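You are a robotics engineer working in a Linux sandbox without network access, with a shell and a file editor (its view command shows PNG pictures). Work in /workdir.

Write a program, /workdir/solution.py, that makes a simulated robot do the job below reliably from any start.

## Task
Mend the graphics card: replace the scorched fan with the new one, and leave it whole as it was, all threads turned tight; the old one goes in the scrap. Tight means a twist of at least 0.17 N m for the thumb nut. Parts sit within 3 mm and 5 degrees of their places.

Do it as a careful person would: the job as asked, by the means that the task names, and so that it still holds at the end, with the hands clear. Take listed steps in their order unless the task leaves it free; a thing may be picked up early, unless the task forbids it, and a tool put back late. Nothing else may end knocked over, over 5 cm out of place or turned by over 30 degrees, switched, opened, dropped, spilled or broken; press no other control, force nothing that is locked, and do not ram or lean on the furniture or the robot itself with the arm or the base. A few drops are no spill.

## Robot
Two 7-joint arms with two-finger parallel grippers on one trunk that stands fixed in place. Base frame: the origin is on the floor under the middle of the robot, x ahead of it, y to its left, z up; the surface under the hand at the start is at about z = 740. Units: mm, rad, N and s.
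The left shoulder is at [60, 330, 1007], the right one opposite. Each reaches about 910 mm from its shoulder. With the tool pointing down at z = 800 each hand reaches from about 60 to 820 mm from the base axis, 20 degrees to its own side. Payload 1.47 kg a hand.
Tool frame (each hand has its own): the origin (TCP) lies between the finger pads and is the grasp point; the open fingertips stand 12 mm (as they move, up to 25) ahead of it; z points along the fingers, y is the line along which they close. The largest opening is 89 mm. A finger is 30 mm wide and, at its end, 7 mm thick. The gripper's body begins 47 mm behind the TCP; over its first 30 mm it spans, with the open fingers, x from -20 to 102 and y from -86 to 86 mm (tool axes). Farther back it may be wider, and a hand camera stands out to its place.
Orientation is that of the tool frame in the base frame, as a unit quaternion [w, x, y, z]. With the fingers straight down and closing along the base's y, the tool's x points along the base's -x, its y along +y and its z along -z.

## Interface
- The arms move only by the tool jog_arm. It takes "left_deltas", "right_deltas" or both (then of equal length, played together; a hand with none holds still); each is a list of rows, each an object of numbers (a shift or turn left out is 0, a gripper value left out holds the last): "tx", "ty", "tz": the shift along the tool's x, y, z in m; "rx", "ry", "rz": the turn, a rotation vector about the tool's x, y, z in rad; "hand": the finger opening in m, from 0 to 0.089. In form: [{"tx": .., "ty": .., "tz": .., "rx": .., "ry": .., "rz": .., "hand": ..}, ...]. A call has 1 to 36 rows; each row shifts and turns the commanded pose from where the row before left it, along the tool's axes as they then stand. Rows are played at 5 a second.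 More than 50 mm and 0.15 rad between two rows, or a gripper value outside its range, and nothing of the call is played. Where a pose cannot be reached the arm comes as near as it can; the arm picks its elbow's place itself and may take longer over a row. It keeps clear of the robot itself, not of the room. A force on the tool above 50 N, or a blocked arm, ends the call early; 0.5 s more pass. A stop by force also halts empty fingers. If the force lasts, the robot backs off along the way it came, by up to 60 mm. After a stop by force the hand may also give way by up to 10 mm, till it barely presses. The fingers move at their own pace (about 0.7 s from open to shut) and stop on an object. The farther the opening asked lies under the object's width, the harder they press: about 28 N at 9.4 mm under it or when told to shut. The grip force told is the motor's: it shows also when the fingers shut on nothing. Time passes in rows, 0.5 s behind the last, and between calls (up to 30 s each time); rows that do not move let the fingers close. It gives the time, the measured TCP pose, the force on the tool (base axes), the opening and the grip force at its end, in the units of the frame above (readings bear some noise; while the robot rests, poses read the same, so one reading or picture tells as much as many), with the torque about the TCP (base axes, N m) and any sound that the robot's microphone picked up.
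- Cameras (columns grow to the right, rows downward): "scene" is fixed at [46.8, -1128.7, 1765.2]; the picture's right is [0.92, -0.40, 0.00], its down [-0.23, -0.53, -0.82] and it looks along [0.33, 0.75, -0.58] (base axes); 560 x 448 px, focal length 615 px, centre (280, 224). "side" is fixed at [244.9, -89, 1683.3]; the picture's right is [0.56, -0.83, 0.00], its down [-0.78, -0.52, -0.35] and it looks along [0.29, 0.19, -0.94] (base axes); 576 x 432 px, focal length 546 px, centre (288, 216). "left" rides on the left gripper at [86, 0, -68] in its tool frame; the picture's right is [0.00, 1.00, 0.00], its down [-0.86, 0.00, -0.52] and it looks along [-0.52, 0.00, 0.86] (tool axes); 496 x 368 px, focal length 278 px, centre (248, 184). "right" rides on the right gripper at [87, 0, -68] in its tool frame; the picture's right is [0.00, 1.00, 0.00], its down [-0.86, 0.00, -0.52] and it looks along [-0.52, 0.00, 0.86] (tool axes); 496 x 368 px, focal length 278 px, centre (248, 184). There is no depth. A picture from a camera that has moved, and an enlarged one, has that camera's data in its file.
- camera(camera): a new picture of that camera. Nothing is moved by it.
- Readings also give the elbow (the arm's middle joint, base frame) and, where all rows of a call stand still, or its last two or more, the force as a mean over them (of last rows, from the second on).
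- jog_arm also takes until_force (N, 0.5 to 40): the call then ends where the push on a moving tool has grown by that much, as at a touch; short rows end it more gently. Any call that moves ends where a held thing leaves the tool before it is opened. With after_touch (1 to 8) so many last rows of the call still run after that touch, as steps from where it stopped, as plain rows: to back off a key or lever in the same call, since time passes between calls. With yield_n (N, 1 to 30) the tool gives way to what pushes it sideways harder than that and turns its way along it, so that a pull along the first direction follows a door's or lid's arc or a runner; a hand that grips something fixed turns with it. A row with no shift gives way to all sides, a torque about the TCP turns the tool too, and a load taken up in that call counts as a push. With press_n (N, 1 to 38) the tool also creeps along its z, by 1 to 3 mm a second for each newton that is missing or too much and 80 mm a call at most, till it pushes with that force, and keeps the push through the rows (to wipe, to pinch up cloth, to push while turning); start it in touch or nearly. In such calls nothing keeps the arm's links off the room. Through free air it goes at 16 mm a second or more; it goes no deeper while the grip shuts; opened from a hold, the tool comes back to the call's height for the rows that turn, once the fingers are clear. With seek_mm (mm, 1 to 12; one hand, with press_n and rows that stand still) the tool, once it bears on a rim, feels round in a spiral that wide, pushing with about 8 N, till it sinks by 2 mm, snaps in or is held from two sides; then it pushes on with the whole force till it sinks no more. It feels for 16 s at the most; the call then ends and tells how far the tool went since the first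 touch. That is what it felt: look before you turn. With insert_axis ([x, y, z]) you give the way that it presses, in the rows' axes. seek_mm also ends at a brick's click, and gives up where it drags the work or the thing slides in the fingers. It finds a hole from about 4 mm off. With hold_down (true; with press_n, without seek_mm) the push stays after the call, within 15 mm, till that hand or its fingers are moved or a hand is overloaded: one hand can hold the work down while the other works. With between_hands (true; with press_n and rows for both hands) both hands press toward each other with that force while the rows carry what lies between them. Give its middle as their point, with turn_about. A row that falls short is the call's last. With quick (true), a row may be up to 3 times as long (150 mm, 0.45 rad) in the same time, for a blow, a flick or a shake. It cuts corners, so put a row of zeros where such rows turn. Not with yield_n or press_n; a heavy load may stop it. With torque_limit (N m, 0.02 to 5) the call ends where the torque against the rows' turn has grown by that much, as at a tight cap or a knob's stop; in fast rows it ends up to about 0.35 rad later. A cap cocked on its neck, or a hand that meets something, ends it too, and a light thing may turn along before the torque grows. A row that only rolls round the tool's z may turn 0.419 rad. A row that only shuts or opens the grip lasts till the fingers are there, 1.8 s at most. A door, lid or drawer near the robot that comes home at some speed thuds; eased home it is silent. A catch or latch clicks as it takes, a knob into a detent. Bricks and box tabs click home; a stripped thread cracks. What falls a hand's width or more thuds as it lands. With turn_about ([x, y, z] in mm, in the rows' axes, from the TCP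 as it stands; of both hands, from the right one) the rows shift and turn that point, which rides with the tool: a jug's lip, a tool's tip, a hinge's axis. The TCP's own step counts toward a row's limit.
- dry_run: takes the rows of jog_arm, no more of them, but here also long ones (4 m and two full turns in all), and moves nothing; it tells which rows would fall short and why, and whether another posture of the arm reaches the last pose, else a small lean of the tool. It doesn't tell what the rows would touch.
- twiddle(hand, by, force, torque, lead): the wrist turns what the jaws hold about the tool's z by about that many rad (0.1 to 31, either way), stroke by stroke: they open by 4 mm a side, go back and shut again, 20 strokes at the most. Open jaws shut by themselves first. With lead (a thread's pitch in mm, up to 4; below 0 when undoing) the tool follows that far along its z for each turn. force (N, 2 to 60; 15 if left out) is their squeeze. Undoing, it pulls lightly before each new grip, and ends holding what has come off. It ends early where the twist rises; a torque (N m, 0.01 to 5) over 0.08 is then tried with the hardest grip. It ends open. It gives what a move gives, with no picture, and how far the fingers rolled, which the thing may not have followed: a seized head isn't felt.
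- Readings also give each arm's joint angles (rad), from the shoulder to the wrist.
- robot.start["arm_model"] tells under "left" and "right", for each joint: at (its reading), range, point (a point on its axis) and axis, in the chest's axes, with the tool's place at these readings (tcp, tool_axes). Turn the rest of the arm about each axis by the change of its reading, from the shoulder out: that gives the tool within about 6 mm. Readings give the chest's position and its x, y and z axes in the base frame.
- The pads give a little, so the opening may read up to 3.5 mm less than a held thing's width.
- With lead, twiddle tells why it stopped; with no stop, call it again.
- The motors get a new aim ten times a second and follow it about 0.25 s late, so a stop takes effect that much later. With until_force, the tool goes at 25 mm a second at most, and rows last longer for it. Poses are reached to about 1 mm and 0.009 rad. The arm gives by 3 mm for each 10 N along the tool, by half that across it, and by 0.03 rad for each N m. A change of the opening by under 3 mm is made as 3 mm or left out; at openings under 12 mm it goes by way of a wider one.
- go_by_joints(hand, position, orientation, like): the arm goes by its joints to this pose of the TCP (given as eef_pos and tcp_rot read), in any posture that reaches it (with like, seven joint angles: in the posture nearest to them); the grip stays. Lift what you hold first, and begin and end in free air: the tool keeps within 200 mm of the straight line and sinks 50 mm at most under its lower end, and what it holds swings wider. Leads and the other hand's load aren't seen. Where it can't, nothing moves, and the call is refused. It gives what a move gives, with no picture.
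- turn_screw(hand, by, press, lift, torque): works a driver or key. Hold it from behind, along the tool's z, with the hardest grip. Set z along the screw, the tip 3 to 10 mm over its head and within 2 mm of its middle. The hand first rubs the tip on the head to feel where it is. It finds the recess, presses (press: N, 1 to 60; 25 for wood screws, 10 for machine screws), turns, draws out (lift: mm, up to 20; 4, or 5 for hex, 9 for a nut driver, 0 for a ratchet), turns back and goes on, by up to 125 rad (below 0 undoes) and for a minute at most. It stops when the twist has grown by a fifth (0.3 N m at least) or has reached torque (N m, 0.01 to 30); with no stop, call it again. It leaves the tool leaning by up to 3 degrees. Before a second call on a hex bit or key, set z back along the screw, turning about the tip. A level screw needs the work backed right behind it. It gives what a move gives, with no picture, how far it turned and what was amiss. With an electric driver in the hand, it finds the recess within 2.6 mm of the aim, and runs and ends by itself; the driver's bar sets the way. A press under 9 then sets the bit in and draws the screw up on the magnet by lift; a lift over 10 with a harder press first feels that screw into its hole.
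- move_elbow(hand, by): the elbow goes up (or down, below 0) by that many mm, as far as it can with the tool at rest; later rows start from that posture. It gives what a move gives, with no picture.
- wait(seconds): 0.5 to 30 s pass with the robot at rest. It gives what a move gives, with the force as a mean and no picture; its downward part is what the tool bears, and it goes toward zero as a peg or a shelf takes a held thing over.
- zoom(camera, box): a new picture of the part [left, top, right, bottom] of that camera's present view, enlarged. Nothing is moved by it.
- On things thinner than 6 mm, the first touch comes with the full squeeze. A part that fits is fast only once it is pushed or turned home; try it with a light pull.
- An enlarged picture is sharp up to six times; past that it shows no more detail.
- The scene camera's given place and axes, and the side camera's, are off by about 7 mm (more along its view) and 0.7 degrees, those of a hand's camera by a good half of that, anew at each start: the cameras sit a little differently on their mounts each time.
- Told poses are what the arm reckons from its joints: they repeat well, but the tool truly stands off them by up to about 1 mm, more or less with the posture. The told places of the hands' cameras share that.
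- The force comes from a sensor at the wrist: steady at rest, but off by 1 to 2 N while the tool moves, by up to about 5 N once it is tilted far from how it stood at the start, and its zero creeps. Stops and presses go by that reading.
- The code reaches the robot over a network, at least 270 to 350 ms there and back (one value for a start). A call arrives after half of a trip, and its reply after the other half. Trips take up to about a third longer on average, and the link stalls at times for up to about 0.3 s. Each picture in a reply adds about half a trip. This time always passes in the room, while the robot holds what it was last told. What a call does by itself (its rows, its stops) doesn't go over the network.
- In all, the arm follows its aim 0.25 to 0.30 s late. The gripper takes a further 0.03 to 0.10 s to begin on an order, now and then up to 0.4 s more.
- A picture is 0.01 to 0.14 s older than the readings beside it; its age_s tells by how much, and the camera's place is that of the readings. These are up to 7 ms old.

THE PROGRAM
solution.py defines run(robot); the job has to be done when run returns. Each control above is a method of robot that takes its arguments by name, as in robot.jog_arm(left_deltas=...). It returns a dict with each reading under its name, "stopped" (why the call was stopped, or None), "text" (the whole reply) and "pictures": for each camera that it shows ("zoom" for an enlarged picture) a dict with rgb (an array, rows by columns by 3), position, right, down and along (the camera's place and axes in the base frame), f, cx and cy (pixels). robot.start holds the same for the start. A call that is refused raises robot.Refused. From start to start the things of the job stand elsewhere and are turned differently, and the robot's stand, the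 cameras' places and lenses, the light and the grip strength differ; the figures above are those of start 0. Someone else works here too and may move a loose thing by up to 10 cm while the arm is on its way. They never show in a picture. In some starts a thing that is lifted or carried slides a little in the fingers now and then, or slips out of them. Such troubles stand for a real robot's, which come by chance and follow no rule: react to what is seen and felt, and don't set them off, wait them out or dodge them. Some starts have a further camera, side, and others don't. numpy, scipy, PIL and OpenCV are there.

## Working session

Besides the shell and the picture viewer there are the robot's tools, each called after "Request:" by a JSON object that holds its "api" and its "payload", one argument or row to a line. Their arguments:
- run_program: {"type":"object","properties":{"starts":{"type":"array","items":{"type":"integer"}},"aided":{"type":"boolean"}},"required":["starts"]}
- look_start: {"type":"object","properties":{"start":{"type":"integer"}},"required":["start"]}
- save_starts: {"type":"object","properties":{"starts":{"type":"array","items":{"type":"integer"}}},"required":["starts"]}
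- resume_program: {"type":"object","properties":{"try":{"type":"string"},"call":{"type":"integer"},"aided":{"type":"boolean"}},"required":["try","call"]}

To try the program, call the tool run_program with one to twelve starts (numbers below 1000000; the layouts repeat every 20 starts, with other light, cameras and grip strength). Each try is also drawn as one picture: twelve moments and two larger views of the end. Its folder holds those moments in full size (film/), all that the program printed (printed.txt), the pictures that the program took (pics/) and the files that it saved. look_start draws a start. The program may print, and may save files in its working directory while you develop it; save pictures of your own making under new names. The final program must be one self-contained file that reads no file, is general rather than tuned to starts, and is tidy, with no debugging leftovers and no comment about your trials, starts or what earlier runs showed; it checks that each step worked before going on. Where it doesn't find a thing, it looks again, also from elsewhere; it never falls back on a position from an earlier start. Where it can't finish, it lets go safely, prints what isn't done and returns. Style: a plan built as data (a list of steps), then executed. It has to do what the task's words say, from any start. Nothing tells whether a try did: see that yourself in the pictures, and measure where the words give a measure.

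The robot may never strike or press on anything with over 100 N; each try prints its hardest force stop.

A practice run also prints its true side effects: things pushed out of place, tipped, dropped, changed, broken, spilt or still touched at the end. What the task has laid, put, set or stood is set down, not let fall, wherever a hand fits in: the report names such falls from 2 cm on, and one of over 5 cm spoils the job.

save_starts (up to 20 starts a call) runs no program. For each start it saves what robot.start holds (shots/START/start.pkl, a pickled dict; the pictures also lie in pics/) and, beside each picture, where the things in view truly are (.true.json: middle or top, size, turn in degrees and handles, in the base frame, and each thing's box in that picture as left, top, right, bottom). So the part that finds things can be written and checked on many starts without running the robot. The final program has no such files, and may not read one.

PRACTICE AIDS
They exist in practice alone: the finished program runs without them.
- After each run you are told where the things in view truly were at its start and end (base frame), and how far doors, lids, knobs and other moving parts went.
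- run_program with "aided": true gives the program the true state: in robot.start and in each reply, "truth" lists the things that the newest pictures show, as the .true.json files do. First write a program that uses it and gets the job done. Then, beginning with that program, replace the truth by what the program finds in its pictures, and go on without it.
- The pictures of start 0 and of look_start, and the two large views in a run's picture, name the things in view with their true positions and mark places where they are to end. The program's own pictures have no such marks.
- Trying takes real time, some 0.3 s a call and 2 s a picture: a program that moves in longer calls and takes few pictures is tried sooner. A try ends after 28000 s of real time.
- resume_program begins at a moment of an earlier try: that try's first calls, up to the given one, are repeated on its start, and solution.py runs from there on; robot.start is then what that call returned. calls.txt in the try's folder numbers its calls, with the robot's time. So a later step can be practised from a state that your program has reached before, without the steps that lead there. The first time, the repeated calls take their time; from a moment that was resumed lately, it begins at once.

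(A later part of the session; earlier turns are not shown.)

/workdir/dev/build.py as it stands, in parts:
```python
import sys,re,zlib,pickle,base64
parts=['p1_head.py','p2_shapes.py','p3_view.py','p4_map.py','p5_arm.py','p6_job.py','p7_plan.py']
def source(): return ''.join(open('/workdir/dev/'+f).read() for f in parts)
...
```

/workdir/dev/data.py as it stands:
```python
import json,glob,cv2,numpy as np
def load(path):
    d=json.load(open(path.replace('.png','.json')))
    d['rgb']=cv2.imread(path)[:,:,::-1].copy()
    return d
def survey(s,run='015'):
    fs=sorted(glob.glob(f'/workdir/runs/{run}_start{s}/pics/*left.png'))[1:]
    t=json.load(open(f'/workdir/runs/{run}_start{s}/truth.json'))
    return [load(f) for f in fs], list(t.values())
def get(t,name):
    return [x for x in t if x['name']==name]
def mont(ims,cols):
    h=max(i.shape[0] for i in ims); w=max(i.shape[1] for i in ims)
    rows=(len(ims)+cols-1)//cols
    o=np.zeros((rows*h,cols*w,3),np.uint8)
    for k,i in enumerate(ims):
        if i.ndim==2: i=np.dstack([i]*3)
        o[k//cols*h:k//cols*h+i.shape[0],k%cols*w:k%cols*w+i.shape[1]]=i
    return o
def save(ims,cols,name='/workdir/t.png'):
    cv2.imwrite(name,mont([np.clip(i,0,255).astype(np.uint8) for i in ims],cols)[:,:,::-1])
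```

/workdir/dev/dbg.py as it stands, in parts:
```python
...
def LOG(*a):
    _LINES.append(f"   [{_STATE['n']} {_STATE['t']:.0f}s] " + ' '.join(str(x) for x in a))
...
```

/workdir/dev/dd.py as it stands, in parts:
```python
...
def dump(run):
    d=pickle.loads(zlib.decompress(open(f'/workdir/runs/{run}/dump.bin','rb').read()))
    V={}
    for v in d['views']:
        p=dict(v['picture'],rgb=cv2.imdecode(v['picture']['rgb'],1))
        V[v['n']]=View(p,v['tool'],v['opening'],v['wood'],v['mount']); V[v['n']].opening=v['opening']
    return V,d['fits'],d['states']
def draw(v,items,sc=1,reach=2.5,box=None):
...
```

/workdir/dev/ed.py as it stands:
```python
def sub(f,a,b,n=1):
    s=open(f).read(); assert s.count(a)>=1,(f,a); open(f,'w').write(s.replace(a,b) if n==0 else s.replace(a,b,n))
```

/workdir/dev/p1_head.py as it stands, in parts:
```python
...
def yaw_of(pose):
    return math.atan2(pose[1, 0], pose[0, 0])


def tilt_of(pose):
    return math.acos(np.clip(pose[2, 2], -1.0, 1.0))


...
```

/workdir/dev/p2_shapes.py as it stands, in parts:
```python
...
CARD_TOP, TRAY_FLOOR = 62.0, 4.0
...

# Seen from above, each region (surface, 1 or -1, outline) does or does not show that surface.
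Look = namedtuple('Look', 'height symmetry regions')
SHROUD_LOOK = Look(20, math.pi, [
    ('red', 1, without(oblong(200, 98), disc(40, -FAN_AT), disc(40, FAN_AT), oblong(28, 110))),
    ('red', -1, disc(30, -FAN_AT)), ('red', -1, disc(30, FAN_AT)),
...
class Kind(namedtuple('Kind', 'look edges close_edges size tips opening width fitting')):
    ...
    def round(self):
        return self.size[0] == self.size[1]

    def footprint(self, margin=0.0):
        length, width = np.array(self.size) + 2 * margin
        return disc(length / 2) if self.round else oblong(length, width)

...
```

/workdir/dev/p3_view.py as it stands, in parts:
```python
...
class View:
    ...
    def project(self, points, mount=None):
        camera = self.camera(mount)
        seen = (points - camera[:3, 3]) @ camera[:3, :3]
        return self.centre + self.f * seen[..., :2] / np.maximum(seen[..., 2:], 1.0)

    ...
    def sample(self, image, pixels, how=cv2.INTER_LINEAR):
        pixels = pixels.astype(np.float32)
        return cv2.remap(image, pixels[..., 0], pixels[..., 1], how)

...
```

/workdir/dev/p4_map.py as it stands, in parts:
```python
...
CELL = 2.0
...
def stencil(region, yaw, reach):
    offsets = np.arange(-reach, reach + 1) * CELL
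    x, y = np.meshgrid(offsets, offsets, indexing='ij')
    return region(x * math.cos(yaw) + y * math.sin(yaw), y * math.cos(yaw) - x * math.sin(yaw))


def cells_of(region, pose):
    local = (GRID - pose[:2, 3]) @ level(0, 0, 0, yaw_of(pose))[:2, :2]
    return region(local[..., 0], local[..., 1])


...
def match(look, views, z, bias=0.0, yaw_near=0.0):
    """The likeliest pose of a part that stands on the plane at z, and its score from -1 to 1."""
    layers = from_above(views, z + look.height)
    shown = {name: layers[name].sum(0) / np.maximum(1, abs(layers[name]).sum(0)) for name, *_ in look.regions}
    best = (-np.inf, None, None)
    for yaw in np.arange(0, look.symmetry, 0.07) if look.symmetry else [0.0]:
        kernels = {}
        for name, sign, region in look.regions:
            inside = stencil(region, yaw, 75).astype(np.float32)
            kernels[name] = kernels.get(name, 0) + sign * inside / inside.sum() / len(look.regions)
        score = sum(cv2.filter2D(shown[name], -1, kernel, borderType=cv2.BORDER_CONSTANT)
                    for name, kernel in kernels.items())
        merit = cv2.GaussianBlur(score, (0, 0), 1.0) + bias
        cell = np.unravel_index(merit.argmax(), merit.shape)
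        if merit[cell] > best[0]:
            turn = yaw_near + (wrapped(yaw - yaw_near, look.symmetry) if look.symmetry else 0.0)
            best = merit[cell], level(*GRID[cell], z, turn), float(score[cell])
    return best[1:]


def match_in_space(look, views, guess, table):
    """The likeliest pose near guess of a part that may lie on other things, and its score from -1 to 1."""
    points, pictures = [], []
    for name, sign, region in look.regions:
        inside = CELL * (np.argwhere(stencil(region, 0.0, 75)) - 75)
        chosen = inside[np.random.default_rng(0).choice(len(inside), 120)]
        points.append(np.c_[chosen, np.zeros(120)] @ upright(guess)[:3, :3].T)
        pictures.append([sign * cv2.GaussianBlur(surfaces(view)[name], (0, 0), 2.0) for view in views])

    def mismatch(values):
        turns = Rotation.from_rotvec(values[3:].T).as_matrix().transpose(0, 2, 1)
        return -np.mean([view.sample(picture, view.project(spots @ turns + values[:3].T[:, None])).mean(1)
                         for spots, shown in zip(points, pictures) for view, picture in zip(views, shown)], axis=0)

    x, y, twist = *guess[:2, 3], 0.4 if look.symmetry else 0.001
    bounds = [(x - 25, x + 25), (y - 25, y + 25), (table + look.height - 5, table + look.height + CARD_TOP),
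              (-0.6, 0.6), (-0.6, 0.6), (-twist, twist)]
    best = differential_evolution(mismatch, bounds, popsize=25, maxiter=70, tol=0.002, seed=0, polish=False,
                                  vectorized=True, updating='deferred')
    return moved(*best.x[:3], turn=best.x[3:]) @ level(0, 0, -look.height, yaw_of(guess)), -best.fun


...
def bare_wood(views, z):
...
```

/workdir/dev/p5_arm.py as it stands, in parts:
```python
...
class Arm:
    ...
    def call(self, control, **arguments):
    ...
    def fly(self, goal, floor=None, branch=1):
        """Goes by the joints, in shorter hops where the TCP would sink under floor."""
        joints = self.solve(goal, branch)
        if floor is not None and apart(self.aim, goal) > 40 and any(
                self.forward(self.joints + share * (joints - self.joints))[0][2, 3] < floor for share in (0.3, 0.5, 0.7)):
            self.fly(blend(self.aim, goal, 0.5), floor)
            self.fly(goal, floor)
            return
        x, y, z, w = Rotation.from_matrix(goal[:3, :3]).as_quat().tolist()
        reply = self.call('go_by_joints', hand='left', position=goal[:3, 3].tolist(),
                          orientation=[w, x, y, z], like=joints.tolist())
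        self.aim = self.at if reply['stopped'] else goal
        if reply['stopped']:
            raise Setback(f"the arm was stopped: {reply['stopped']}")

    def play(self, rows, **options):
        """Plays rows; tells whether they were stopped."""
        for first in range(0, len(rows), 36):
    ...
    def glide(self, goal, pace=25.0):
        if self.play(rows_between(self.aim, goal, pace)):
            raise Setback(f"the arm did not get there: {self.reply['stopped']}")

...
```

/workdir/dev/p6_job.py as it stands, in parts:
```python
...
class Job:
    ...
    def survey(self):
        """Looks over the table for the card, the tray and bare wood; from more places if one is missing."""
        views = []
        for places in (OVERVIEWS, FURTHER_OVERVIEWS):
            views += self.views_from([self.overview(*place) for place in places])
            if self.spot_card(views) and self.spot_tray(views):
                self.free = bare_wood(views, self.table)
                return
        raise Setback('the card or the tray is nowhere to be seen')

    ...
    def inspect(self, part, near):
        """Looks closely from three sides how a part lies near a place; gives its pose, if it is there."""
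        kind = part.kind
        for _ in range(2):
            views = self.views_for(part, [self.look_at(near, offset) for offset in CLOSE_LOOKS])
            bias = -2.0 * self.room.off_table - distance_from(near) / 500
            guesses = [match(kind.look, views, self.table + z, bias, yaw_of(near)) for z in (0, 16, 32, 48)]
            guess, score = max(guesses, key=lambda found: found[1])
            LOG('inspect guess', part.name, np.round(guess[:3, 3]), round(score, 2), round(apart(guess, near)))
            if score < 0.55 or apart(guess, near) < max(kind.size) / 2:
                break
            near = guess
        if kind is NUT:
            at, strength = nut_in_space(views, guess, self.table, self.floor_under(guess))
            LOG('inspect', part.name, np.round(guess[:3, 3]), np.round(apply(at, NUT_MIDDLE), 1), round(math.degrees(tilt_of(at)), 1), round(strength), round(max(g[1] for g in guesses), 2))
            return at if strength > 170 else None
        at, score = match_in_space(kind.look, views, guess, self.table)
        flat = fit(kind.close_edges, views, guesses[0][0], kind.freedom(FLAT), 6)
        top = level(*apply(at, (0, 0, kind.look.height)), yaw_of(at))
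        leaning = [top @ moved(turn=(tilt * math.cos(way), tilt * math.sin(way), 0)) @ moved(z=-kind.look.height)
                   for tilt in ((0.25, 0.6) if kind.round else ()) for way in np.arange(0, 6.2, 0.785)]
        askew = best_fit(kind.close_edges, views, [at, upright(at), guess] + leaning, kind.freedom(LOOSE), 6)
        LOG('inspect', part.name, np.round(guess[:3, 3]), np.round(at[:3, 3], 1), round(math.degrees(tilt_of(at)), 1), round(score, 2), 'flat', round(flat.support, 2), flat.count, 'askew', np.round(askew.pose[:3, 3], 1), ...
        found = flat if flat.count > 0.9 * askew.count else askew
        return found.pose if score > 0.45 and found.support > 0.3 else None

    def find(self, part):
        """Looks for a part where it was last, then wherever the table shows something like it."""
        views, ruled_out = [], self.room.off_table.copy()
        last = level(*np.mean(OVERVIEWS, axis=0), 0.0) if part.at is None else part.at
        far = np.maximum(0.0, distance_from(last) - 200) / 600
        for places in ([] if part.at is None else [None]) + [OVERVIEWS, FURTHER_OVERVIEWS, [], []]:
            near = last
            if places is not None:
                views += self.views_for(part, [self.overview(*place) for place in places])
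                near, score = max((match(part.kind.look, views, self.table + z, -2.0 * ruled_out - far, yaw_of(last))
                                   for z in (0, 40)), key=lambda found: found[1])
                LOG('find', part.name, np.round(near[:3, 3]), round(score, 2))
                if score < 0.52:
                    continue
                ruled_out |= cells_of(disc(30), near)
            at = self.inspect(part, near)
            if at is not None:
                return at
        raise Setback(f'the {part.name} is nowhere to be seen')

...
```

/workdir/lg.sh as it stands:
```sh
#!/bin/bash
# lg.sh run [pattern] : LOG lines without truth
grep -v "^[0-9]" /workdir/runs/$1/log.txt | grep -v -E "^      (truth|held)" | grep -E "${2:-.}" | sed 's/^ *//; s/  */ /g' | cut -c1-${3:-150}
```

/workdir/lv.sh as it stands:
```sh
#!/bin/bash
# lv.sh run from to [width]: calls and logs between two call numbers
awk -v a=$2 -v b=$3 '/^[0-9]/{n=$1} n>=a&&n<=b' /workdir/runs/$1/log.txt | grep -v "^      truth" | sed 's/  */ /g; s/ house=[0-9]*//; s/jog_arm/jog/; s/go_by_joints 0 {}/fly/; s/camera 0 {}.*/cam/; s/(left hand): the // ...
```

```bash
cd /workdir/dev; python3 - <<'EOF'
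from ed import sub
sub('p2_shapes.py', """# Seen from above, each region (surface, 1 or -1, outline) does or does not show that surface.
Look = namedtuple('Look', 'height symmetry regions')
SHROUD_LOOK = Look(20, math.pi, [
    ('red', 1, without""", """
class Look(namedtuple('Look', 'height symmetry regions')):
    \"\"\"A part from above: each region (surface, weight, outline) shows that surface, or, under weight 0, does not.\"\"\"

    def shares(self):
        total = sum(abs(weight) for _, weight, _ in self.regions)
        return [(surface, weight / total, outline) for surface, weight, outline in self.regions]


SHROUD_LOOK = Look(20, math.pi, [
    ('red', 3, without""")
sub('p4_map.py', """        for name, sign, region in look.regions:
            inside = stencil(region, yaw, 75).astype(np.float32)
            kernels[name] = kernels.get(name, 0) + sign * inside / inside.sum() / len(look.regions)
""", """        for name, share, region in look.shares():
            inside = stencil(region, yaw, 75).astype(np.float32)
            kernels[name] = kernels.get(name, 0) + share * inside / inside.sum()
""")
sub('p4_map.py', """    for name, sign, region in look.regions:
        inside = CELL""", """    for name, share, region in look.shares():
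        inside = CELL""")
sub('p4_map.py', "pictures.append([sign * cv2", "pictures.append([share * cv2")
sub('p4_map.py', """        return -np.mean([view.sample(picture, view.project(spots @ turns + values[:3].T[:, None])).mean(1)
                         for spots, shown in zip(points, pictures) for view, picture in zip(views, shown)], axis=0)
""", """        return -sum(view.sample(picture, view.project(spots @ turns + values[:3].T[:, None])).mean(1)
                    for spots, shown in zip(points, pictures) for view, picture in zip(views, shown)) / len(views)
""")
sub('p4_map.py', """    x, y, twist = *guess[:2, 3], 0.4 if look.symmetry else 0.001
    bounds = [(x - 25, x + 25), (y - 25, y + 25), (table + look.height - 5, table + look.height + CARD_TOP),
              (-0.6, 0.6), (-0.6, 0.6), (-twist, twist)]
    best = differential_evolution(mismatch, bounds, popsize=25, maxiter=70,""", """    x, y = guess[:2, 3]
    shift, tilt, twist = (40, 0.85, 0.4) if look.symmetry else (25, 0.6, 0.001)
    bounds = [(x - shift, x + shift), (y - shift, y + shift), (table + look.height - 5, table + look.height + CARD_TOP),
              (-tilt, tilt), (-tilt, tilt), (-twist, twist)]
    best = differential_evolution(mismatch, bounds, popsize=25, maxiter=100,""")
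sub('p6_job.py', "if score < 0.52:", "if score < 0.3:")
sub('p6_job.py', "score > 0.45 and found.support > 0.3", "score > 0.4 and found.support > 0.3")
sub('p6_job.py', """                self.free = bare_wood(views, self.table)
                return
""", """                covered = [self.free & cells_of(part.kind.footprint(25), part.at)
                           for part in self.parts.values() if part.place == 'table']
                self.free = np.any([bare_wood(views, self.table)] + covered, axis=0)
                return
""")
sub('p5_arm.py', """        reply = self.call('go_by_joints', hand='left', position=goal[:3, 3].tolist(),
                          orientation=[w, x, y, z], like=joints.tolist())
""", """        try:
            reply = self.call('go_by_joints', hand='left', position=goal[:3, 3].tolist(),
                              orientation=[w, x, y, z], like=joints.tolist())
        except Setback:
            LOG('REFUSED', np.round(goal[:3, 3]), np.round(np.degrees([yaw_of(goal), math.pi - tilt_of(goal)])), np.round(self.joints, 2), np.round(joints, 2))
            self.glide(goal)
            return
""")
sub('p5_arm.py', '''"""Goes by the joints, in shorter hops where the TCP would sink under floor."""''', '''"""Goes by the joints, in shorter hops where the TCP would sink under floor; failing that, straight."""''')
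EOF
python3 build.py gym 21 "{'fan':1.5,'shroud':1.2,'nut':0.5}"; sed -n 1,12p gym.py | head -0
```

```text
built 1668 lines
```

Request:
{"api": "run_program", "payload": {
  "starts": [122,124,125,126,127,128,129,130],
  "aided": true
}}

```text
start 122: the program ran to its end; ended at 808 s after 374 calls; force stops 0; side effects: none; picture: runs/047_start122/film.png
truly, at the start (base frame, mm): graphics card middle [633.0, 116.0, 769.0], turned -87.0 degrees; fan shroud middle [635.0, 116.0, 784.0], turned -87.0 degrees; fan middle [602.0, 348.0, 750.0], turned 166.0 degrees; fan middle [638.0, 69.0, 778.0], turned -87.0 degrees; thumb nut middle [593.0, 114.0, 794.0], turned -87.0 degrees; thumb nut middle [677.0, 118.0, 794.0], turned -87.0 degrees; scorched fan middle [633.0, 163.0, 778.0], turned -87.0 degrees; scrap top [485.0, -19.0, 744.0], turned 86.0 degrees; scrap tray middle [485.0, -19.0, 750.0], turned -94.0 degrees; key switch middle [520.0, -215.0, 748.0], turned -90.0 degrees; key switch middle [570.0, -215.0, 748.0], turned -90.0 degrees; key switch middle [520.0, -265.0, 748.0], turned -90.0 degrees; key switch middle [620.0, -215.0, 748.0], turned -90.0 degrees; key switch middle [570.0, -265.0, 748.0], turned -90.0 degrees; keypad circuit board middle [430.0, -315.0, 763.0], turned -90.0 degrees; key switch middle [620.0, -265.0, 748.0], turned -90.0 degrees
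truly, at the end (base frame, mm): graphics card middle [632.0, 117.0, 769.0], turned -86.0 degrees; fan shroud middle [490.0, 178.0, 758.0], turned -91.0 degrees; fan middle [602.0, 348.0, 750.0], turned 166.0 degrees; fan middle [637.0, 70.0, 778.0], turned -87.0 degrees; thumb nut middle [599.0, -42.0, 748.0], turned -5.0 degrees; thumb nut middle [671.0, 276.0, 748.0], turned 13.0 degrees; scorched fan middle [688.0, -60.0, 750.0], turned 23.0 degrees; scrap top [485.0, -19.0, 744.0], turned 86.0 degrees; keypad circuit board middle [430.0, -315.0, 763.0], turned -90.0 degrees; switch plate middle [430.0, -485.0, 756.0], turned -90.0 degrees; key switch middle [520.0, -265.0, 748.0], turned -90.0 degrees; plate rest middle [430.0, -485.0, 747.0], turned -90.0 degrees; key switch middle [520.0, -215.0, 748.0], turned -90.0 degrees; key switch middle [570.0, -265.0, 748.0], turned -90.0 degrees; macro pad case middle [573.0, -400.0, 750.0], turned -90.0 degrees; key switch middle [570.0, -215.0, 748.0], turned -90.0 degrees
While trying to take off the shroud: dropped.
While trying to take off the shroud: dropped.
While trying to take off the shroud: dropped.
While trying to take off the shroud: dropped.
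While trying to put the scorched fan in the scrap: dropped.
While trying to put the scorched fan in the scrap: the old fan is not where it was.
While trying to put the scorched fan in the scrap: the old fan is not where it was.
While trying to put the scorched fan in the scrap: the old fan is not where it was.
While trying to put the scorched fan in the scrap: the old fan is not where it was.
While trying to put the scorched fan in the scrap: the old fan is not where it was.
While trying to put the scorched fan in the scrap: the old fan is not where it was.
While trying to put the scorched fan in the scrap: the old fan is not where it was.
Not done: put the scorched fan in the scrap; fit the new fan; put the shroud back; screw the near thumb nut tight; screw the far thumb nut tight; see that the scorched fan still lies in the scrap; take the hand away.

start 124: the program ran to its end; ended at 1410 s after 666 calls; force stops 0; side effects: none; picture: runs/047_start124/film.png
truly, at the start (base frame, mm): graphics card middle [511.0, 137.0, 769.0], turned -60.0 degrees; fan shroud middle [513.0, 137.0, 784.0], turned -60.0 degrees; fan middle [554.0, 378.0, 750.0], turned 144.0 degrees; fan middle [537.0, 96.0, 778.0], turned -60.0 degrees; thumb nut middle [477.0, 116.0, 794.0], turned -60.0 degrees; thumb nut middle [550.0, 158.0, 794.0], turned -60.0 degrees; scorched fan middle [490.0, 178.0, 778.0], turned -60.0 degrees; scrap top [599.0, -94.0, 744.0], turned 100.0 degrees; scrap tray middle [599.0, -94.0, 750.0], turned -80.0 degrees; key switch middle [520.0, -215.0, 748.0], turned -90.0 degrees; key switch middle [570.0, -215.0, 748.0], turned -90.0 degrees; key switch middle [520.0, -265.0, 748.0], turned -90.0 degrees; key switch middle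 [620.0, -215.0, 748.0], turned -90.0 degrees; key switch middle [570.0, -265.0, 748.0], turned -90.0 degrees; keypad circuit board middle [430.0, -315.0, 763.0], turned -90.0 degrees; key switch middle [620.0, -265.0, 748.0], turned -90.0 degrees
truly, at the end (base frame, mm): graphics card middle [525.0, 149.0, 769.0], turned -58.0 degrees; fan shroud middle [527.0, 150.0, 784.0], turned -58.0 degrees; fan middle [502.0, 190.0, 778.0], turned 117.0 degrees; fan middle [552.0, 110.0, 778.0], turned -59.0 degrees; thumb nut middle [492.0, 127.0, 794.0], turned 44.0 degrees; thumb nut middle [580.0, 176.0, 748.0], turned 55.0 degrees; scorched fan middle [600.0, -94.0, 754.0], turned -79.0 degrees; scrap top [599.0, -94.0, 744.0], turned 100.0 degrees; keypad circuit board middle [430.0, -315.0, 763.0], turned -90.0 degrees; switch plate middle [430.0, -485.0, 756.0], turned -90.0 degrees; key switch middle [520.0, -265.0, 748.0], turned -90.0 degrees; plate rest middle [430.0, -485.0, 747.0], turned -90.0 degrees; key switch middle [520.0, -215.0, 748.0], turned -90.0 degrees; key switch middle [570.0, -265.0, 748.0], turned -90.0 degrees; macro pad case middle [573.0, -400.0, 750.0], turned -90.0 degrees; key switch middle [570.0, -215.0, 748.0], turned -90.0 degrees
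While trying to take off the far thumb nut: dropped.
While trying to fit the new fan: dropped.
While trying to fit the new fan: dropped.
While trying to put the shroud back: the shroud is not in the fingers.
While trying to put the shroud back: dropped.
While trying to screw the near thumb nut tight: dropped and caught.
While trying to screw the far thumb nut tight: the fingers met something on the way to the far nut.
While trying to screw the far thumb nut tight: the fingers met something on the way to the far nut.
While trying to screw the far thumb nut tight: the arm did not get there: None.
While trying to screw the far thumb nut tight: the far nut is not where it was.
While trying to screw the far thumb nut tight: the arm did not get there: None.
While trying to screw the far thumb nut tight: the arm did not get there: None.
While trying to screw the far thumb nut tight: the far nut is nowhere to be seen.
While trying to screw the far thumb nut tight: the far nut is nowhere to be seen.
Not done: screw the far thumb nut tight; see that the scorched fan still lies in the scrap; take the hand away.

start 125: the program ran to its end; ended at 1242 s after 498 calls; force stops 0; side effects: none; picture: runs/047_start125/film.png
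truly, at the start (base frame, mm): graphics card middle [577.0, 175.0, 769.0], turned -111.0 degrees; fan shroud middle [578.0, 173.0, 784.0], turned -111.0 degrees; fan middle [783.0, 117.0, 750.0], turned 103.0 degrees; fan middle [561.0, 130.0, 778.0], turned -111.0 degrees; thumb nut middle [539.0, 189.0, 794.0], turned -111.0 degrees; thumb nut middle [617.0, 158.0, 794.0], turned -111.0 degrees; scorched fan middle [595.0, 217.0, 778.0], turned -111.0 degrees; scrap top [606.0, -54.0, 744.0], turned 69.0 degrees; scrap tray middle [606.0, -54.0, 750.0], turned -111.0 degrees; key switch middle [620.0, -215.0, 748.0], turned -90.0 degrees; keypad circuit board middle [530.0, -315.0, 763.0], turned -90.0 degrees; key switch middle [620.0, -265.0, 748.0], turned -90.0 degrees; key switch middle [670.0, -215.0, 748.0], turned -90.0 degrees; key switch middle [670.0, -265.0, 748.0], turned -90.0 degrees; key switch middle [720.0, -215.0, 748.0], turned -90.0 degrees; key switch middle [720.0, -265.0, 748.0], turned -90.0 degrees
truly, at the end (base frame, mm): graphics card middle [574.0, 176.0, 769.0], turned -111.0 degrees; fan shroud middle [575.0, 175.0, 784.0], turned -111.0 degrees; fan middle [592.0, 219.0, 778.0], turned 108.0 degrees; fan middle [559.0, 131.0, 778.0], turned -112.0 degrees; thumb nut middle [536.0, 189.0, 794.0], turned -11.0 degrees; thumb nut middle [615.0, 160.0, 794.0], turned -7.0 degrees; scorched fan middle [600.0, -38.0, 754.0], turned -127.0 degrees; scrap top [606.0, -54.0, 744.0], turned 69.0 degrees; keypad circuit board middle [530.0, -315.0, 763.0], turned -90.0 degrees; switch plate middle [530.0, -485.0, 756.0], turned -90.0 degrees; plate rest middle [530.0, -485.0, 747.0], turned -90.0 degrees; key switch middle [620.0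, -265.0, 748.0], turned -90.0 degrees; key switch middle [620.0, -215.0, 748.0], turned -90.0 degrees; key switch middle [670.0, -265.0, 748.0], turned -90.0 degrees; macro pad case middle [673.0, -400.0, 750.0], turned -90.0 degrees; key switch middle [670.0, -215.0, 748.0], turned -90.0 degrees
While trying to take off the shroud: dropped.
While trying to put the scorched fan in the scrap: dropped.
While trying to put the scorched fan in the scrap: dropped.
While trying to put the shroud back: dropped.
While trying to put the shroud back: dropped and caught.
While trying to put the shroud back: dropped.
While trying to screw the far thumb nut tight: the far nut is not in the fingers.
Done: the new fan is in, both nuts are tight and the scorched fan is in the scrap.

start 126: the program ran to its end; ended at 707 s after 302 calls; force stops 0; side effects: none; picture: runs/047_start126/film.png
truly, at the start (base frame, mm): graphics card middle [418.0, 194.0, 769.0], turned -95.0 degrees; fan shroud middle [420.0, 193.0, 784.0], turned -95.0 degrees; fan middle [570.0, 193.0, 750.0], turned 118.0 degrees; fan middle [416.0, 146.0, 778.0], turned -95.0 degrees; thumb nut middle [378.0, 197.0, 794.0], turned -95.0 degrees; thumb nut middle [462.0, 189.0, 794.0], turned -95.0 degrees; scorched fan middle [425.0, 240.0, 778.0], turned -95.0 degrees; scrap top [490.0, -62.0, 744.0], turned 108.0 degrees; scrap tray middle [490.0, -62.0, 750.0], turned -72.0 degrees; key switch middle [420.0, -215.0, 748.0], turned -90.0 degrees; key switch middle [470.0, -215.0, 748.0], turned -90.0 degrees; key switch middle [520.0, -215.0, 748.0], turned -90.0 degrees; key switch middle [420.0, -265.0, 748.0], turned -90.0 degrees; key switch middle [470.0, -265.0, 748.0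], turned -90.0 degrees; key switch middle [520.0, -265.0, 748.0], turned -90.0 degrees; gold knob middle [575.0, -240.0, 748.0], turned -90.0 degrees
truly, at the end (base frame, mm): graphics card middle [416.0, 195.0, 769.0], turned -96.0 degrees; fan shroud middle [568.0, 363.0, 758.0], turned -90.0 degrees; fan middle [570.0, 193.0, 750.0], turned 118.0 degrees; fan middle [413.0, 148.0, 778.0], turned -97.0 degrees; thumb nut middle [295.0, 213.0, 748.0], turned 3.0 degrees; thumb nut middle [527.0, 116.0, 748.0], turned 6.0 degrees; scorched fan middle [441.0, 380.0, 750.0], turned -83.0 degrees; scrap top [490.0, -62.0, 744.0], turned 108.0 degrees; keypad circuit board middle [330.0, -315.0, 763.0], turned -90.0 degrees; key switch middle [420.0, -265.0, 748.0], turned -90.0 degrees; macro pad case middle [473.0, -400.0, 750.0], turned -90.0 degrees; key switch middle [470.0, -265.0, 748.0], turned -90.0 degrees; key switch middle [420.0, -215.0, 748.0], turned -90.0 degrees; switch plate middle [330.0, -485.0, 756.0], turned -90.0 degrees; leaflet middle [752.0, 175.0, 873.0], turned -90.0 degrees; key switch middle [470.0, -215.0, 748.0], turned -90.0 degrees
While trying to put the scorched fan in the scrap: dropped.
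While trying to put the scorched fan in the scrap: the old fan is not where it was.
While trying to put the scorched fan in the scrap: the old fan is not where it was.
While trying to put the scorched fan in the scrap: the old fan is not where it was.
While trying to put the scorched fan in the scrap: the old fan is not where it was.
While trying to put the scorched fan in the scrap: the old fan is not where it was.
While trying to put the scorched fan in the scrap: the old fan is not where it was.
While trying to put the scorched fan in the scrap: the old fan is not where it was.
Not done: put the scorched fan in the scrap; fit the new fan; put the shroud back; screw the near thumb nut tight; screw the far thumb nut tight; see that the scorched fan still lies in the scrap; take the hand away.

start 127: the program ran to its end; ended at 1359 s after 554 calls; force stops 0; side effects: none; picture: runs/047_start127/film.png
truly, at the start (base frame, mm): graphics card middle [612.0, 174.0, 769.0], turned -55.0 degrees; fan shroud middle [614.0, 175.0, 784.0], turned -55.0 degrees; fan middle [720.0, 385.0, 750.0], turned 15.0 degrees; fan middle [641.0, 136.0, 778.0], turned -55.0 degrees; thumb nut middle [579.0, 150.0, 794.0], turned -55.0 degrees; thumb nut middle [648.0, 199.0, 794.0], turned -55.0 degrees; scorched fan middle [586.0, 213.0, 778.0], turned -55.0 degrees; scrap top [563.0, -50.0, 744.0], turned 122.0 degrees; scrap tray middle [563.0, -50.0, 750.0], turned -58.0 degrees; keypad circuit board middle [480.0, -265.0, 763.0], turned -90.0 degrees; key switch middle [570.0, -165.0, 748.0], turned -90.0 degrees; key switch middle [570.0, -215.0, 748.0], turned -90.0 degrees; key switch middle [620.0, -165.0, 748.0], turned -90.0 degrees; key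 switch middle [620.0, -215.0, 748.0], turned -90.0 degrees; key switch middle [670.0, -165.0, 748.0], turned -90.0 degrees
truly, at the end (base frame, mm): graphics card middle [611.0, 175.0, 769.0], turned -55.0 degrees; fan shroud middle [612.0, 175.0, 784.0], turned -54.0 degrees; fan middle [586.0, 214.0, 778.0], turned -131.0 degrees; fan middle [640.0, 138.0, 778.0], turned -55.0 degrees; thumb nut middle [578.0, 152.0, 794.0], turned 48.0 degrees; thumb nut middle [647.0, 200.0, 794.0], turned 34.0 degrees; scorched fan middle [565.0, -50.0, 754.0], turned -79.0 degrees; scrap top [563.0, -50.0, 744.0], turned 122.0 degrees; keypad circuit board middle [480.0, -265.0, 763.0], turned -90.0 degrees; switch plate middle [480.0, -435.0, 756.0], turned -90.0 degrees; plate rest middle [480.0, -435.0, 747.0], turned -90.0 degrees; key switch middle [570.0, -215.0, 748.0], turned -90.0 degrees; macro pad case middle [622.0, -350.0, 750.0], turned -90.0 degrees; key switch middle [570.0, -165.0, 748.0], turned -90.0 degrees; key switch middle [620.0, -215.0, 748.0], turned -90.0 degrees; key switch middle [620.0, -165.0, 748.0], turned -90.0 degrees
While trying to take off the far thumb nut: dropped and caught.
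While trying to fit the new fan: dropped.
While trying to fit the new fan: dropped.
While trying to fit the new fan: the new fan slid in the fingers.
While trying to fit the new fan: dropped.
While trying to fit the new fan: dropped.
While trying to fit the new fan: dropped.
Done: the new fan is in, both nuts are tight and the scorched fan is in the scrap.

start 128: the program ran to its end; ended at 475 s after 203 calls; force stops 0; side effects: none; picture: runs/047_start128/film.png
truly, at the start (base frame, mm): graphics card middle [706.0, 129.0, 769.0], turned -90.0 degrees; fan shroud middle [708.0, 128.0, 784.0], turned -90.0 degrees; fan middle [556.0, 94.0, 750.0], turned 21.0 degrees; fan middle [708.0, 81.0, 778.0], turned -90.0 degrees; thumb nut middle [666.0, 127.0, 794.0], turned -90.0 degrees; thumb nut middle [750.0, 128.0, 794.0], turned -90.0 degrees; scorched fan middle [707.0, 175.0, 778.0], turned -90.0 degrees; scrap top [597.0, -124.0, 744.0], turned 86.0 degrees; key switch middle [570.0, -215.0, 748.0], turned -90.0 degrees; scrap tray middle [597.0, -124.0, 750.0], turned -94.0 degrees; keypad circuit board middle [480.0, -315.0, 763.0], turned -90.0 degrees; key switch middle [570.0, -265.0, 748.0], turned -90.0 degrees; board rest middle [480.0, -315.0, 747.0], turned -90.0 degrees; key switch middle [620.0, -215.0, 748.0], turned -90.0 degrees; key switch middle [620.0, -265.0, 748.0], turned -90.0 degrees; key switch middle [670.0, -215.0, 748.0], turned -90.0 degrees
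truly, at the end (base frame, mm): graphics card middle [686.0, 132.0, 769.0], turned -88.0 degrees; fan shroud middle [688.0, 131.0, 784.0], turned -88.0 degrees; fan middle [556.0, 94.0, 750.0], turned 21.0 degrees; fan middle [690.0, 84.0, 778.0], turned -88.0 degrees; thumb nut middle [604.0, 134.0, 751.0], turned -7.0 degrees; thumb nut middle [730.0, 133.0, 794.0], turned -88.0 degrees; scorched fan middle [687.0, 178.0, 778.0], turned -88.0 degrees; scrap top [597.0, -124.0, 744.0], turned 86.0 degrees; keypad circuit board middle [480.0, -315.0, 763.0], turned -90.0 degrees; board rest middle [480.0, -315.0, 747.0], turned -90.0 degrees; switch plate middle [480.0, -485.0, 756.0], turned -90.0 degrees; plate rest middle [480.0, -485.0, 747.0], turned -90.0 degrees; key switch middle [570.0, -265.0, 748.0], turned -90.0 degrees; key switch middle [570.0, -215.0, 748.0], turned -90.0 degrees; key switch middle [620.0, -265.0, 748.0], turned -90.0 degrees; macro pad case middle [623.0, -400.0, 750.0], turned -90.0 degrees
While trying to take off the near thumb nut: dropped.
While trying to take off the near thumb nut: the near nut is not in the fingers.
While trying to take off the near thumb nut: the near nut is not in the fingers.
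While trying to take off the near thumb nut: the near nut is not in the fingers.
While trying to take off the near thumb nut: the near nut is not in the fingers.
While trying to take off the near thumb nut: the near nut is not in the fingers.
While trying to take off the near thumb nut: the near nut is not in the fingers.
While trying to take off the near thumb nut: the near nut is not in the fingers.
Not done: take off the near thumb nut; take off the far thumb nut; take off the shroud; put the scorched fan in the scrap; fit the new fan; put the shroud back; screw the near thumb nut tight; screw the far thumb nut tight; see that the scorched fan still lies in the scrap; take the hand away.

start 129: the program ran to its end; ended at 1175 s after 454 calls; force stops 0; side effects: none; picture: runs/047_start129/film.png
truly, at the start (base frame, mm): graphics card middle [481.0, 117.0, 769.0], turned -85.0 degrees; fan shroud middle [483.0, 116.0, 784.0], turned -85.0 degrees; fan middle [628.0, 147.0, 750.0], turned 78.0 degrees; fan middle [487.0, 69.0, 778.0], turned -85.0 degrees; thumb nut middle [441.0, 112.0, 794.0], turned -85.0 degrees; thumb nut middle [525.0, 120.0, 794.0], turned -85.0 degrees; scorched fan middle [478.0, 163.0, 778.0], turned -85.0 degrees; scrap top [589.0, -103.0, 744.0], turned 112.0 degrees; key switch middle [520.0, -215.0, 748.0], turned -90.0 degrees; scrap tray middle [589.0, -103.0, 750.0], turned -68.0 degrees; key switch middle [570.0, -215.0, 748.0], turned -90.0 degrees; key switch middle [520.0, -265.0, 748.0], turned -90.0 degrees; keypad circuit board middle [430.0, -315.0, 763.0], turned -90.0 degrees; key switch middle [570.0, -265.0, 748.0], turned -90.0 degrees; key switch middle [620.0, -215.0, 748.0],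 turned -90.0 degrees; key switch middle [620.0, -265.0, 748.0], turned -90.0 degrees
truly, at the end (base frame, mm): graphics card middle [480.0, 118.0, 769.0], turned -81.0 degrees; fan shroud middle [483.0, 117.0, 784.0], turned -81.0 degrees; fan middle [475.0, 163.0, 778.0], turned 106.0 degrees; fan middle [490.0, 71.0, 778.0], turned -82.0 degrees; thumb nut middle [440.0, 111.0, 794.0], turned 20.0 degrees; thumb nut middle [523.0, 124.0, 794.0], turned 20.0 degrees; scorched fan middle [590.0, -103.0, 754.0], turned -106.0 degrees; scrap top [589.0, -103.0, 744.0], turned 112.0 degrees; keypad circuit board middle [430.0, -315.0, 763.0], turned -90.0 degrees; switch plate middle [430.0, -485.0, 756.0], turned -90.0 degrees; key switch middle [520.0, -265.0, 748.0], turned -90.0 degrees; plate rest middle [430.0, -485.0, 747.0], turned -90.0 degrees; key switch middle [520.0, -215.0, 748.0], turned -90.0 degrees; key switch middle [570.0, -265.0, 748.0], turned -90.0 degrees; macro pad case middle [573.0, -400.0, 750.0], turned -90.0 degrees; key switch middle [570.0, -215.0, 748.0], turned -90.0 degrees
While trying to fit the new fan: the new fan is not in the fingers.
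While trying to fit the new fan: dropped.
While trying to fit the new fan: dropped.
Done: the new fan is in, both nuts are tight and the scorched fan is in the scrap.

start 130: the program ran to its end; ended at 1397 s after 585 calls; force stops 0; side effects: none; picture: runs/047_start130/film.png
truly, at the start (base frame, mm): graphics card middle [708.0, 214.0, 769.0], turned -95.0 degrees; fan shroud middle [710.0, 213.0, 784.0], turned -95.0 degrees; fan middle [517.0, 219.0, 750.0], turned 129.0 degrees; fan middle [706.0, 166.0, 778.0], turned -95.0 degrees; thumb nut middle [668.0, 217.0, 794.0], turned -95.0 degrees; thumb nut middle [751.0, 210.0, 794.0], turned -95.0 degrees; scorched fan middle [714.0, 260.0, 778.0], turned -95.0 degrees; scrap top [541.0, -54.0, 744.0], turned 101.0 degrees; scrap tray middle [541.0, -54.0, 750.0], turned -79.0 degrees; key switch middle [570.0, -165.0, 748.0], turned -90.0 degrees; key switch middle [620.0, -165.0, 748.0], turned -90.0 degrees; key switch middle [570.0, -215.0, 748.0], turned -90.0 degrees; key switch middle [620.0, -215.0, 748.0], turned -90.0 degrees; keypad circuit board middle [480.0, -265.0, 763.0], turned -90.0 degrees; key switch middle [670.0, -165.0, 748.0], turned -90.0 degrees; board rest middle [480.0, -265.0, 747.0], turned -90.0 degrees
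truly, at the end (base frame, mm): graphics card middle [708.0, 214.0, 769.0], turned -95.0 degrees; fan shroud middle [710.0, 213.0, 784.0], turned -94.0 degrees; fan middle [713.0, 260.0, 778.0], turned 136.0 degrees; fan middle [706.0, 166.0, 778.0], turned -95.0 degrees; thumb nut middle [668.0, 216.0, 794.0], turned 29.0 degrees; thumb nut middle [751.0, 209.0, 794.0], turned -94.0 degrees; scorched fan middle [542.0, -56.0, 754.0], turned -128.0 degrees; scrap top [541.0, -54.0, 744.0], turned 101.0 degrees; keypad circuit board middle [480.0, -265.0, 763.0], turned -90.0 degrees; board rest middle [480.0, -265.0, 747.0], turned -90.0 degrees; switch plate middle [480.0, -435.0, 756.0], turned -90.0 degrees; plate rest middle [480.0, -435.0, 747.0], turned -90.0 degrees; key switch middle [570.0, -215.0, 748.0], turned -90.0 degrees; macro pad case middle [623.0, -350.0, 750.0], turned -90.0 degrees; key switch middle [570.0, -165.0, 748.0], turned -90.0 degrees; key switch middle [620.0, -215.0, 748.0], turned -90.0 degrees
While trying to take off the far thumb nut: dropped.
While trying to take off the far thumb nut: the arm did not get there: stopped in row 7 (left hand): the arm was blocked (forearm on something outside); the commanded pose is now the measured one.
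While trying to take off the shroud: dropped.
While trying to take off the shroud: dropped.
While trying to fit the new fan: dropped.
While trying to put the shroud back: dropped.
While trying to screw the near thumb nut tight: dropped.
Done: the new fan is in, both nuts are tight and the scorched fan is in the scrap.
```

```bash
cd /workdir; f() { ./lg.sh 047_start$1 "DROP|SETBACK|take up|set down|inspect [a-z]* [a-z]* \[|REFUSED|turn over$2" 190 | grep -v "SETBACK dropped" | sed 's/ [0-9]*s\]/]/; s/\. / /g; s/\.\]/]/g; s/\.0\b//g; s/stopped (left hand): //; s/; the comm.*//' | cut -c1-135; }; f 122 "|measure old" | sed -n '/DROP old/,$p' | head -6; echo; f 128 | head -14; echo; f 130 | head -9; echo; f 124 | awk '/DROP shroud/{n++} n>=1' | head -24; grep -c REFUSED runs/047*/log.txt | tr '\n' ' '
```

```text
[206] DROP old fan from [527 34 807] card [ 76 -111 67] to [584, 112, 790] tilt 60 width 0
[221] inspect old fan [596 114 772] [595.1 114 771.2] 34.9 0.66 flat 0.09 42 askew [593.4 113.5 785 ] 59.8 0.64 198
[221] take up [560 112 807] [-159 38] 0 0
[227] REFUSED [686 -60 865] [-26 23] [ 1.03 0.25 -0.72 2.31 -1.22 0.02 -1.26] [ 1 0.88 -0.63 1.34 0.62 0.7 -0.21]
[230] set down old fan [686 -60] True 0.09
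[239] inspect old fan [688 -60 740] [689.4 -59.8 735.3] 13.2 0.79 flat 0.64 243 askew [688.5 -59.7 739.4] 0.8 0.67 248

[50] inspect new fan [556 94 740] [554.5 93.2 738.9] 6.1 0.86 flat 0.91 708 askew [556.3 93.7 739.9] 0.6 0.89 702
[82] DROP near nut from [609 54 807] card [ 73 -82 67] to [604, 134, 751] tilt 90 width 0
[97] inspect near nut [604 132 740] [604 130.9 752 ] 90 279 0.83
[97] take up [603 124 770] [-97 15] 0 0
[103] SETBACK the near nut is not in the fingers
[113] inspect near nut [604 134 740] [604.1 131.1 752 ] 90 282 0.8
[113] take up [604 129 772] [-97 0] 0 0
[119] SETBACK the near nut is not in the fingers
[129] inspect near nut [604 134 740] [604.1 130.9 752 ] 90 280 0.79
[129] take up [603 124 770] [-98 15] 0 0
[135] SETBACK the near nut is not in the fingers
[145] inspect near nut [604 134 740] [604.1 130.9 752 ] 90 281 0.81
[145] take up [603 124 770] [-97 15] 0 0
[151] SETBACK the near nut is not in the fingers

[40] inspect new fan [516 218 741] [515.2 219.4 739.8] 5 0.86 flat 0.85 694 askew [516.4 218.8 740.5] 0.8 0.82 687
[71] set down near nut [592 173] True -0.4
[105] DROP far nut from [752 358 807] card [-148 32 67] to [752, 338, 748] tilt 180 width 0
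[114] inspect far nut [752 340 741] [752.2 338.1 745.8] 180 254 0.83
[114] take up [753 345 769] [86 15] 0 0
[120] turn over [110 55] [720 372] 0
[126] set down far nut [700 372] True 3.36
[137] inspect far nut [714 376 741] [715.3 374.9 752.6] 90 264 0.88
[137] take up [717 375 772] [2 0] 0 0

[265] DROP shroud from [447 49 812] card [ 48 -99 72] to [434, 10, 758] tilt 0 width 0
[274] inspect guess shroud [434 12 740] 1 39
[313] DROP near nut from [474 115 790] card [ -0 -41 50] to [474, 115, 799] tilt 0 width 22.8
[318] set down near nut [424 68] True -0.73
[429] SETBACK the fingers met something on the way to the far nut
[439] inspect far nut [574 174 740] [573.3 173 750.6] 0 183 0.76
[450] SETBACK the fingers met something on the way to the far nut
[460] inspect far nut [582 178 740] [580.5 176.1 750.6] 0 169 0.64
[472] inspect far nut [582 178 740] [579.7 176.4 752.1] 47 161 0.68
[484] REFUSED [ 343 -309 899] [ 0 23] [ 1.66 0.76 -0.69 1.48 -0 0.82 1.18] [ 1.64 0.87 -0.63 1.18 0.1 1.06 1.19]
[485] SETBACK the arm did not get there: None
[494] inspect far nut [582 178 740] [580.2 176.1 750.6] 0 177 0.64
[503] SETBACK the far nut is not where it was
[512] inspect far nut [582 178 740] [580.2 176.4 750.6] 0 158 0.64
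[524] inspect far nut [582 178 740] [579.6 176.7 752.1] 47 157 0.67
[536] REFUSED [ 339 -309 899] [ 0 23] [ 1.67 0.76 -0.7 1.48 0 0.83 1.18] [ 1.65 0.87 -0.63 1.19 0.1 1.06 1.2 ]
[537] SETBACK the arm did not get there: None
[546] inspect far nut [582 178 740] [579.8 176.9 752.1] 47 157 0.67
[558] inspect far nut [582 178 740] [579.7 176.8 752.1] 47 162 0.67
[570] REFUSED [ 345 -307 899] [ 0 23] [ 1.67 0.76 -0.7 1.48 0 0.82 1.17] [ 1.64 0.87 -0.63 1.19 0.1 1.05 1.19]
[571] SETBACK the arm did not get there: None
[580] inspect far nut [582 178 740] [579.8 176.7 752.1] 47 160 0.66
[592] inspect far nut [582 178 740] [579.6 176.5 752.1] 47 162 0.67
[606] inspect far nut [490 128 788] [487.2 126.4 754.8] 90.2 25 0.46
runs/047_start122/log.txt:1 runs/047_start124/log.txt:4 runs/047_start125/log.txt:0 runs/047_start126/log.txt:0 runs/047_start127/log.txt:0 runs/047_start128/log.txt:0 runs/047_start129/log.txt:0 runs/047_start130/log.txt:0 
```

```bash
cd /workdir; ./lv.sh 047_start128 97 103 130 | grep -v "nut [0-9]"; ./lg.sh 047_start130 "SETBACK the arm"; grep -B3 "forearm on" runs/047_start130/log.txt | grep "^[0-9]" | cut -c1-230; ./lg.sh 047_start124 "DROP far|set down far|spot card|inspect far" | head -9 | cut -c1-140;  ./lv.sh 047_start124 423 429 130; ./lg.sh 047_start122 "measure old" | head -2; cd dev; python3 - <<'EOF'
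from dd import *
ims=[]
V,F,S=dump('047_start122'); f=[f for f in F if f['n'][0]>240 and len(f['shape'][0])==90][0]; ims.append(draw(V[f['n'][0]],[(f['shape'],f['guess'])],1,10))
V,F,S=dump('047_start128'); ims.append(draw(V[95],[]))
V,F,S=dump('047_start124'); ims.append(draw(V[426 if 426 in V else 427],[]))
save(ims,3)
EOF
```

```text
97 272.2 cam
 [97 272s] inspect guess near nut [604. 132. 740.] 0.83 0
 [97 272s] inspect near nut [604. 132. 740.] [604. 130.9 752. ] 90.0 279 0.83
 [97 272s] take up [603. 124. 770.] [-97. 15.] 0 0.0
98 277.8 jog 2 {} p=[504.0, 77.4, 890.3] h=-0.0 w=38.1 f=[0.1, 0.5, -0.2] 
99 280.9 fly p=[601.7, 111.5, 836.6] h=-97.7 w=38.1 f=[-0.4, -0.9, 0.5] 
100 282.4 jog 3 {} p=[601.8, 112.6, 813.8] h=-97.4 w=38.1 f=[-0.1, -0.4, -0.1] 
101 285.2 jog 16 {'uf': 3} p=[601.7, 117.8, 794.4] h=-97.4 w=38.1 f=[-0.3, -0.3, 0.1] stopped in row 9 force on the tool changed b
102 286.3 jog 1 {} p=[601.7, 117.4, 795.7] h=-97.4 w=38.1 f=[-0.4, -0.3, -0.1] 
103 288.1 jog 2 {} p=[601.7, 117.4, 795.7] h=-97.4 w=0.0 f=[-0.2, -0.2, 0.1] 
 [103 288s] SETBACK the near nut is not in the fingers
[146 473s] SETBACK the arm did not get there: stopped in row 7 (left hand): the arm was blocked (forearm on something outside); the commanded pose is 
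145 470.4 go_by_joints 0 {} p=[705.5, 371.7, 848.6] h=0.0 w=22.0 f=[0.4, 0.8, -0.1] house=388  
146 473.3 jog_arm 7 {} p=[703.6, 370.6, 850.3] h=-0.8 w=22.0 f=[2.1, 1.0, 0.8] house=548 stopped in row 7 (left hand): the arm was blocked (forearm on something outside); the comm the left forearm leant on something, up to 26 N
[10 20s] spot card [518. 132.] -60 0.93
[18 33s] spot card [514. 136.] -60 0.92
[28 49s] spot card [514. 138.] -60 0.98
[105 388s] DROP far nut from [593. 180. 807.] card [ 5. 92. 67.] to [573.0, 173.0, 748.0] tilt 0 width 0.0
[114 400s] inspect far nut [572. 172. 740.] [572.7 172.8 750.6] 0.0 151 0.88
[126 418s] inspect far nut [572. 172. 740.] [572.8 172.7 750.6] 0.0 218 0.84
[132 428s] spot card [512. 138.] -60 1.0
[197 539s] spot card [508. 140.] -60 0.95
[230 589s] spot card [508. 140.] -60 0.97
423 1001.0 jog 27 {'uf': 2.5} p=[474.5, 115.7, 826.2] h=29.8 w=0.0 f=[0.9, 0.7, -1.5] stopped in row 17 force on the tool changed 
 [423 1001s] touch -0.1 [0.9, 0.7, -1.5]
 [423 1001s] STEP screw the far thumb nut tight
 [423 1001s] card unease 0.0
424 1002.3 jog 2 {} p=[474.2, 115.9, 835.8] h=29.8 w=0.0 f=[1.0, 0.8, -1.7] 
425 1003.9 jog 2 {} p=[474.2, 115.8, 836.6] h=29.8 w=32.1 f=[1.0, 1.2, -1.9] 
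426 1005.3 fly p=[546.1, 161.6, 839.9] h=23.0 w=32.1 f=[0.9, 0.6, -1.7] 
427 1005.3 cam
 [427 1005s] measure far nut [572.83 172.8 739.8 ] -56.29 d [0.02 0.13 0. ] 0.52 17
428 1007.8 jog 5 {} p=[578.0, 168.7, 801.3] h=23.0 w=35.1 f=[4.3, -3.2, 9.7] 
429 1009.4 jog 6 {'uf': 4} p=[578.7, 169.7, 795.4] h=23.0 w=33.2 f=[0.7, 1.6, 1.3] stopped in row 4 force on the tool changed by a
 [429 1009s] SETBACK the fingers met something on the way to the far nut
[250 630s] measure old fan [691.12 -61.43 739.9 ] 34.25 d [ 2.66 -1.61 0. ] 0.41 32
[270 658s] measure old fan [690.89 -61.44 739.9 ] 34.25 d [ 2.31 -1.69 0. ] 0.45 35
```

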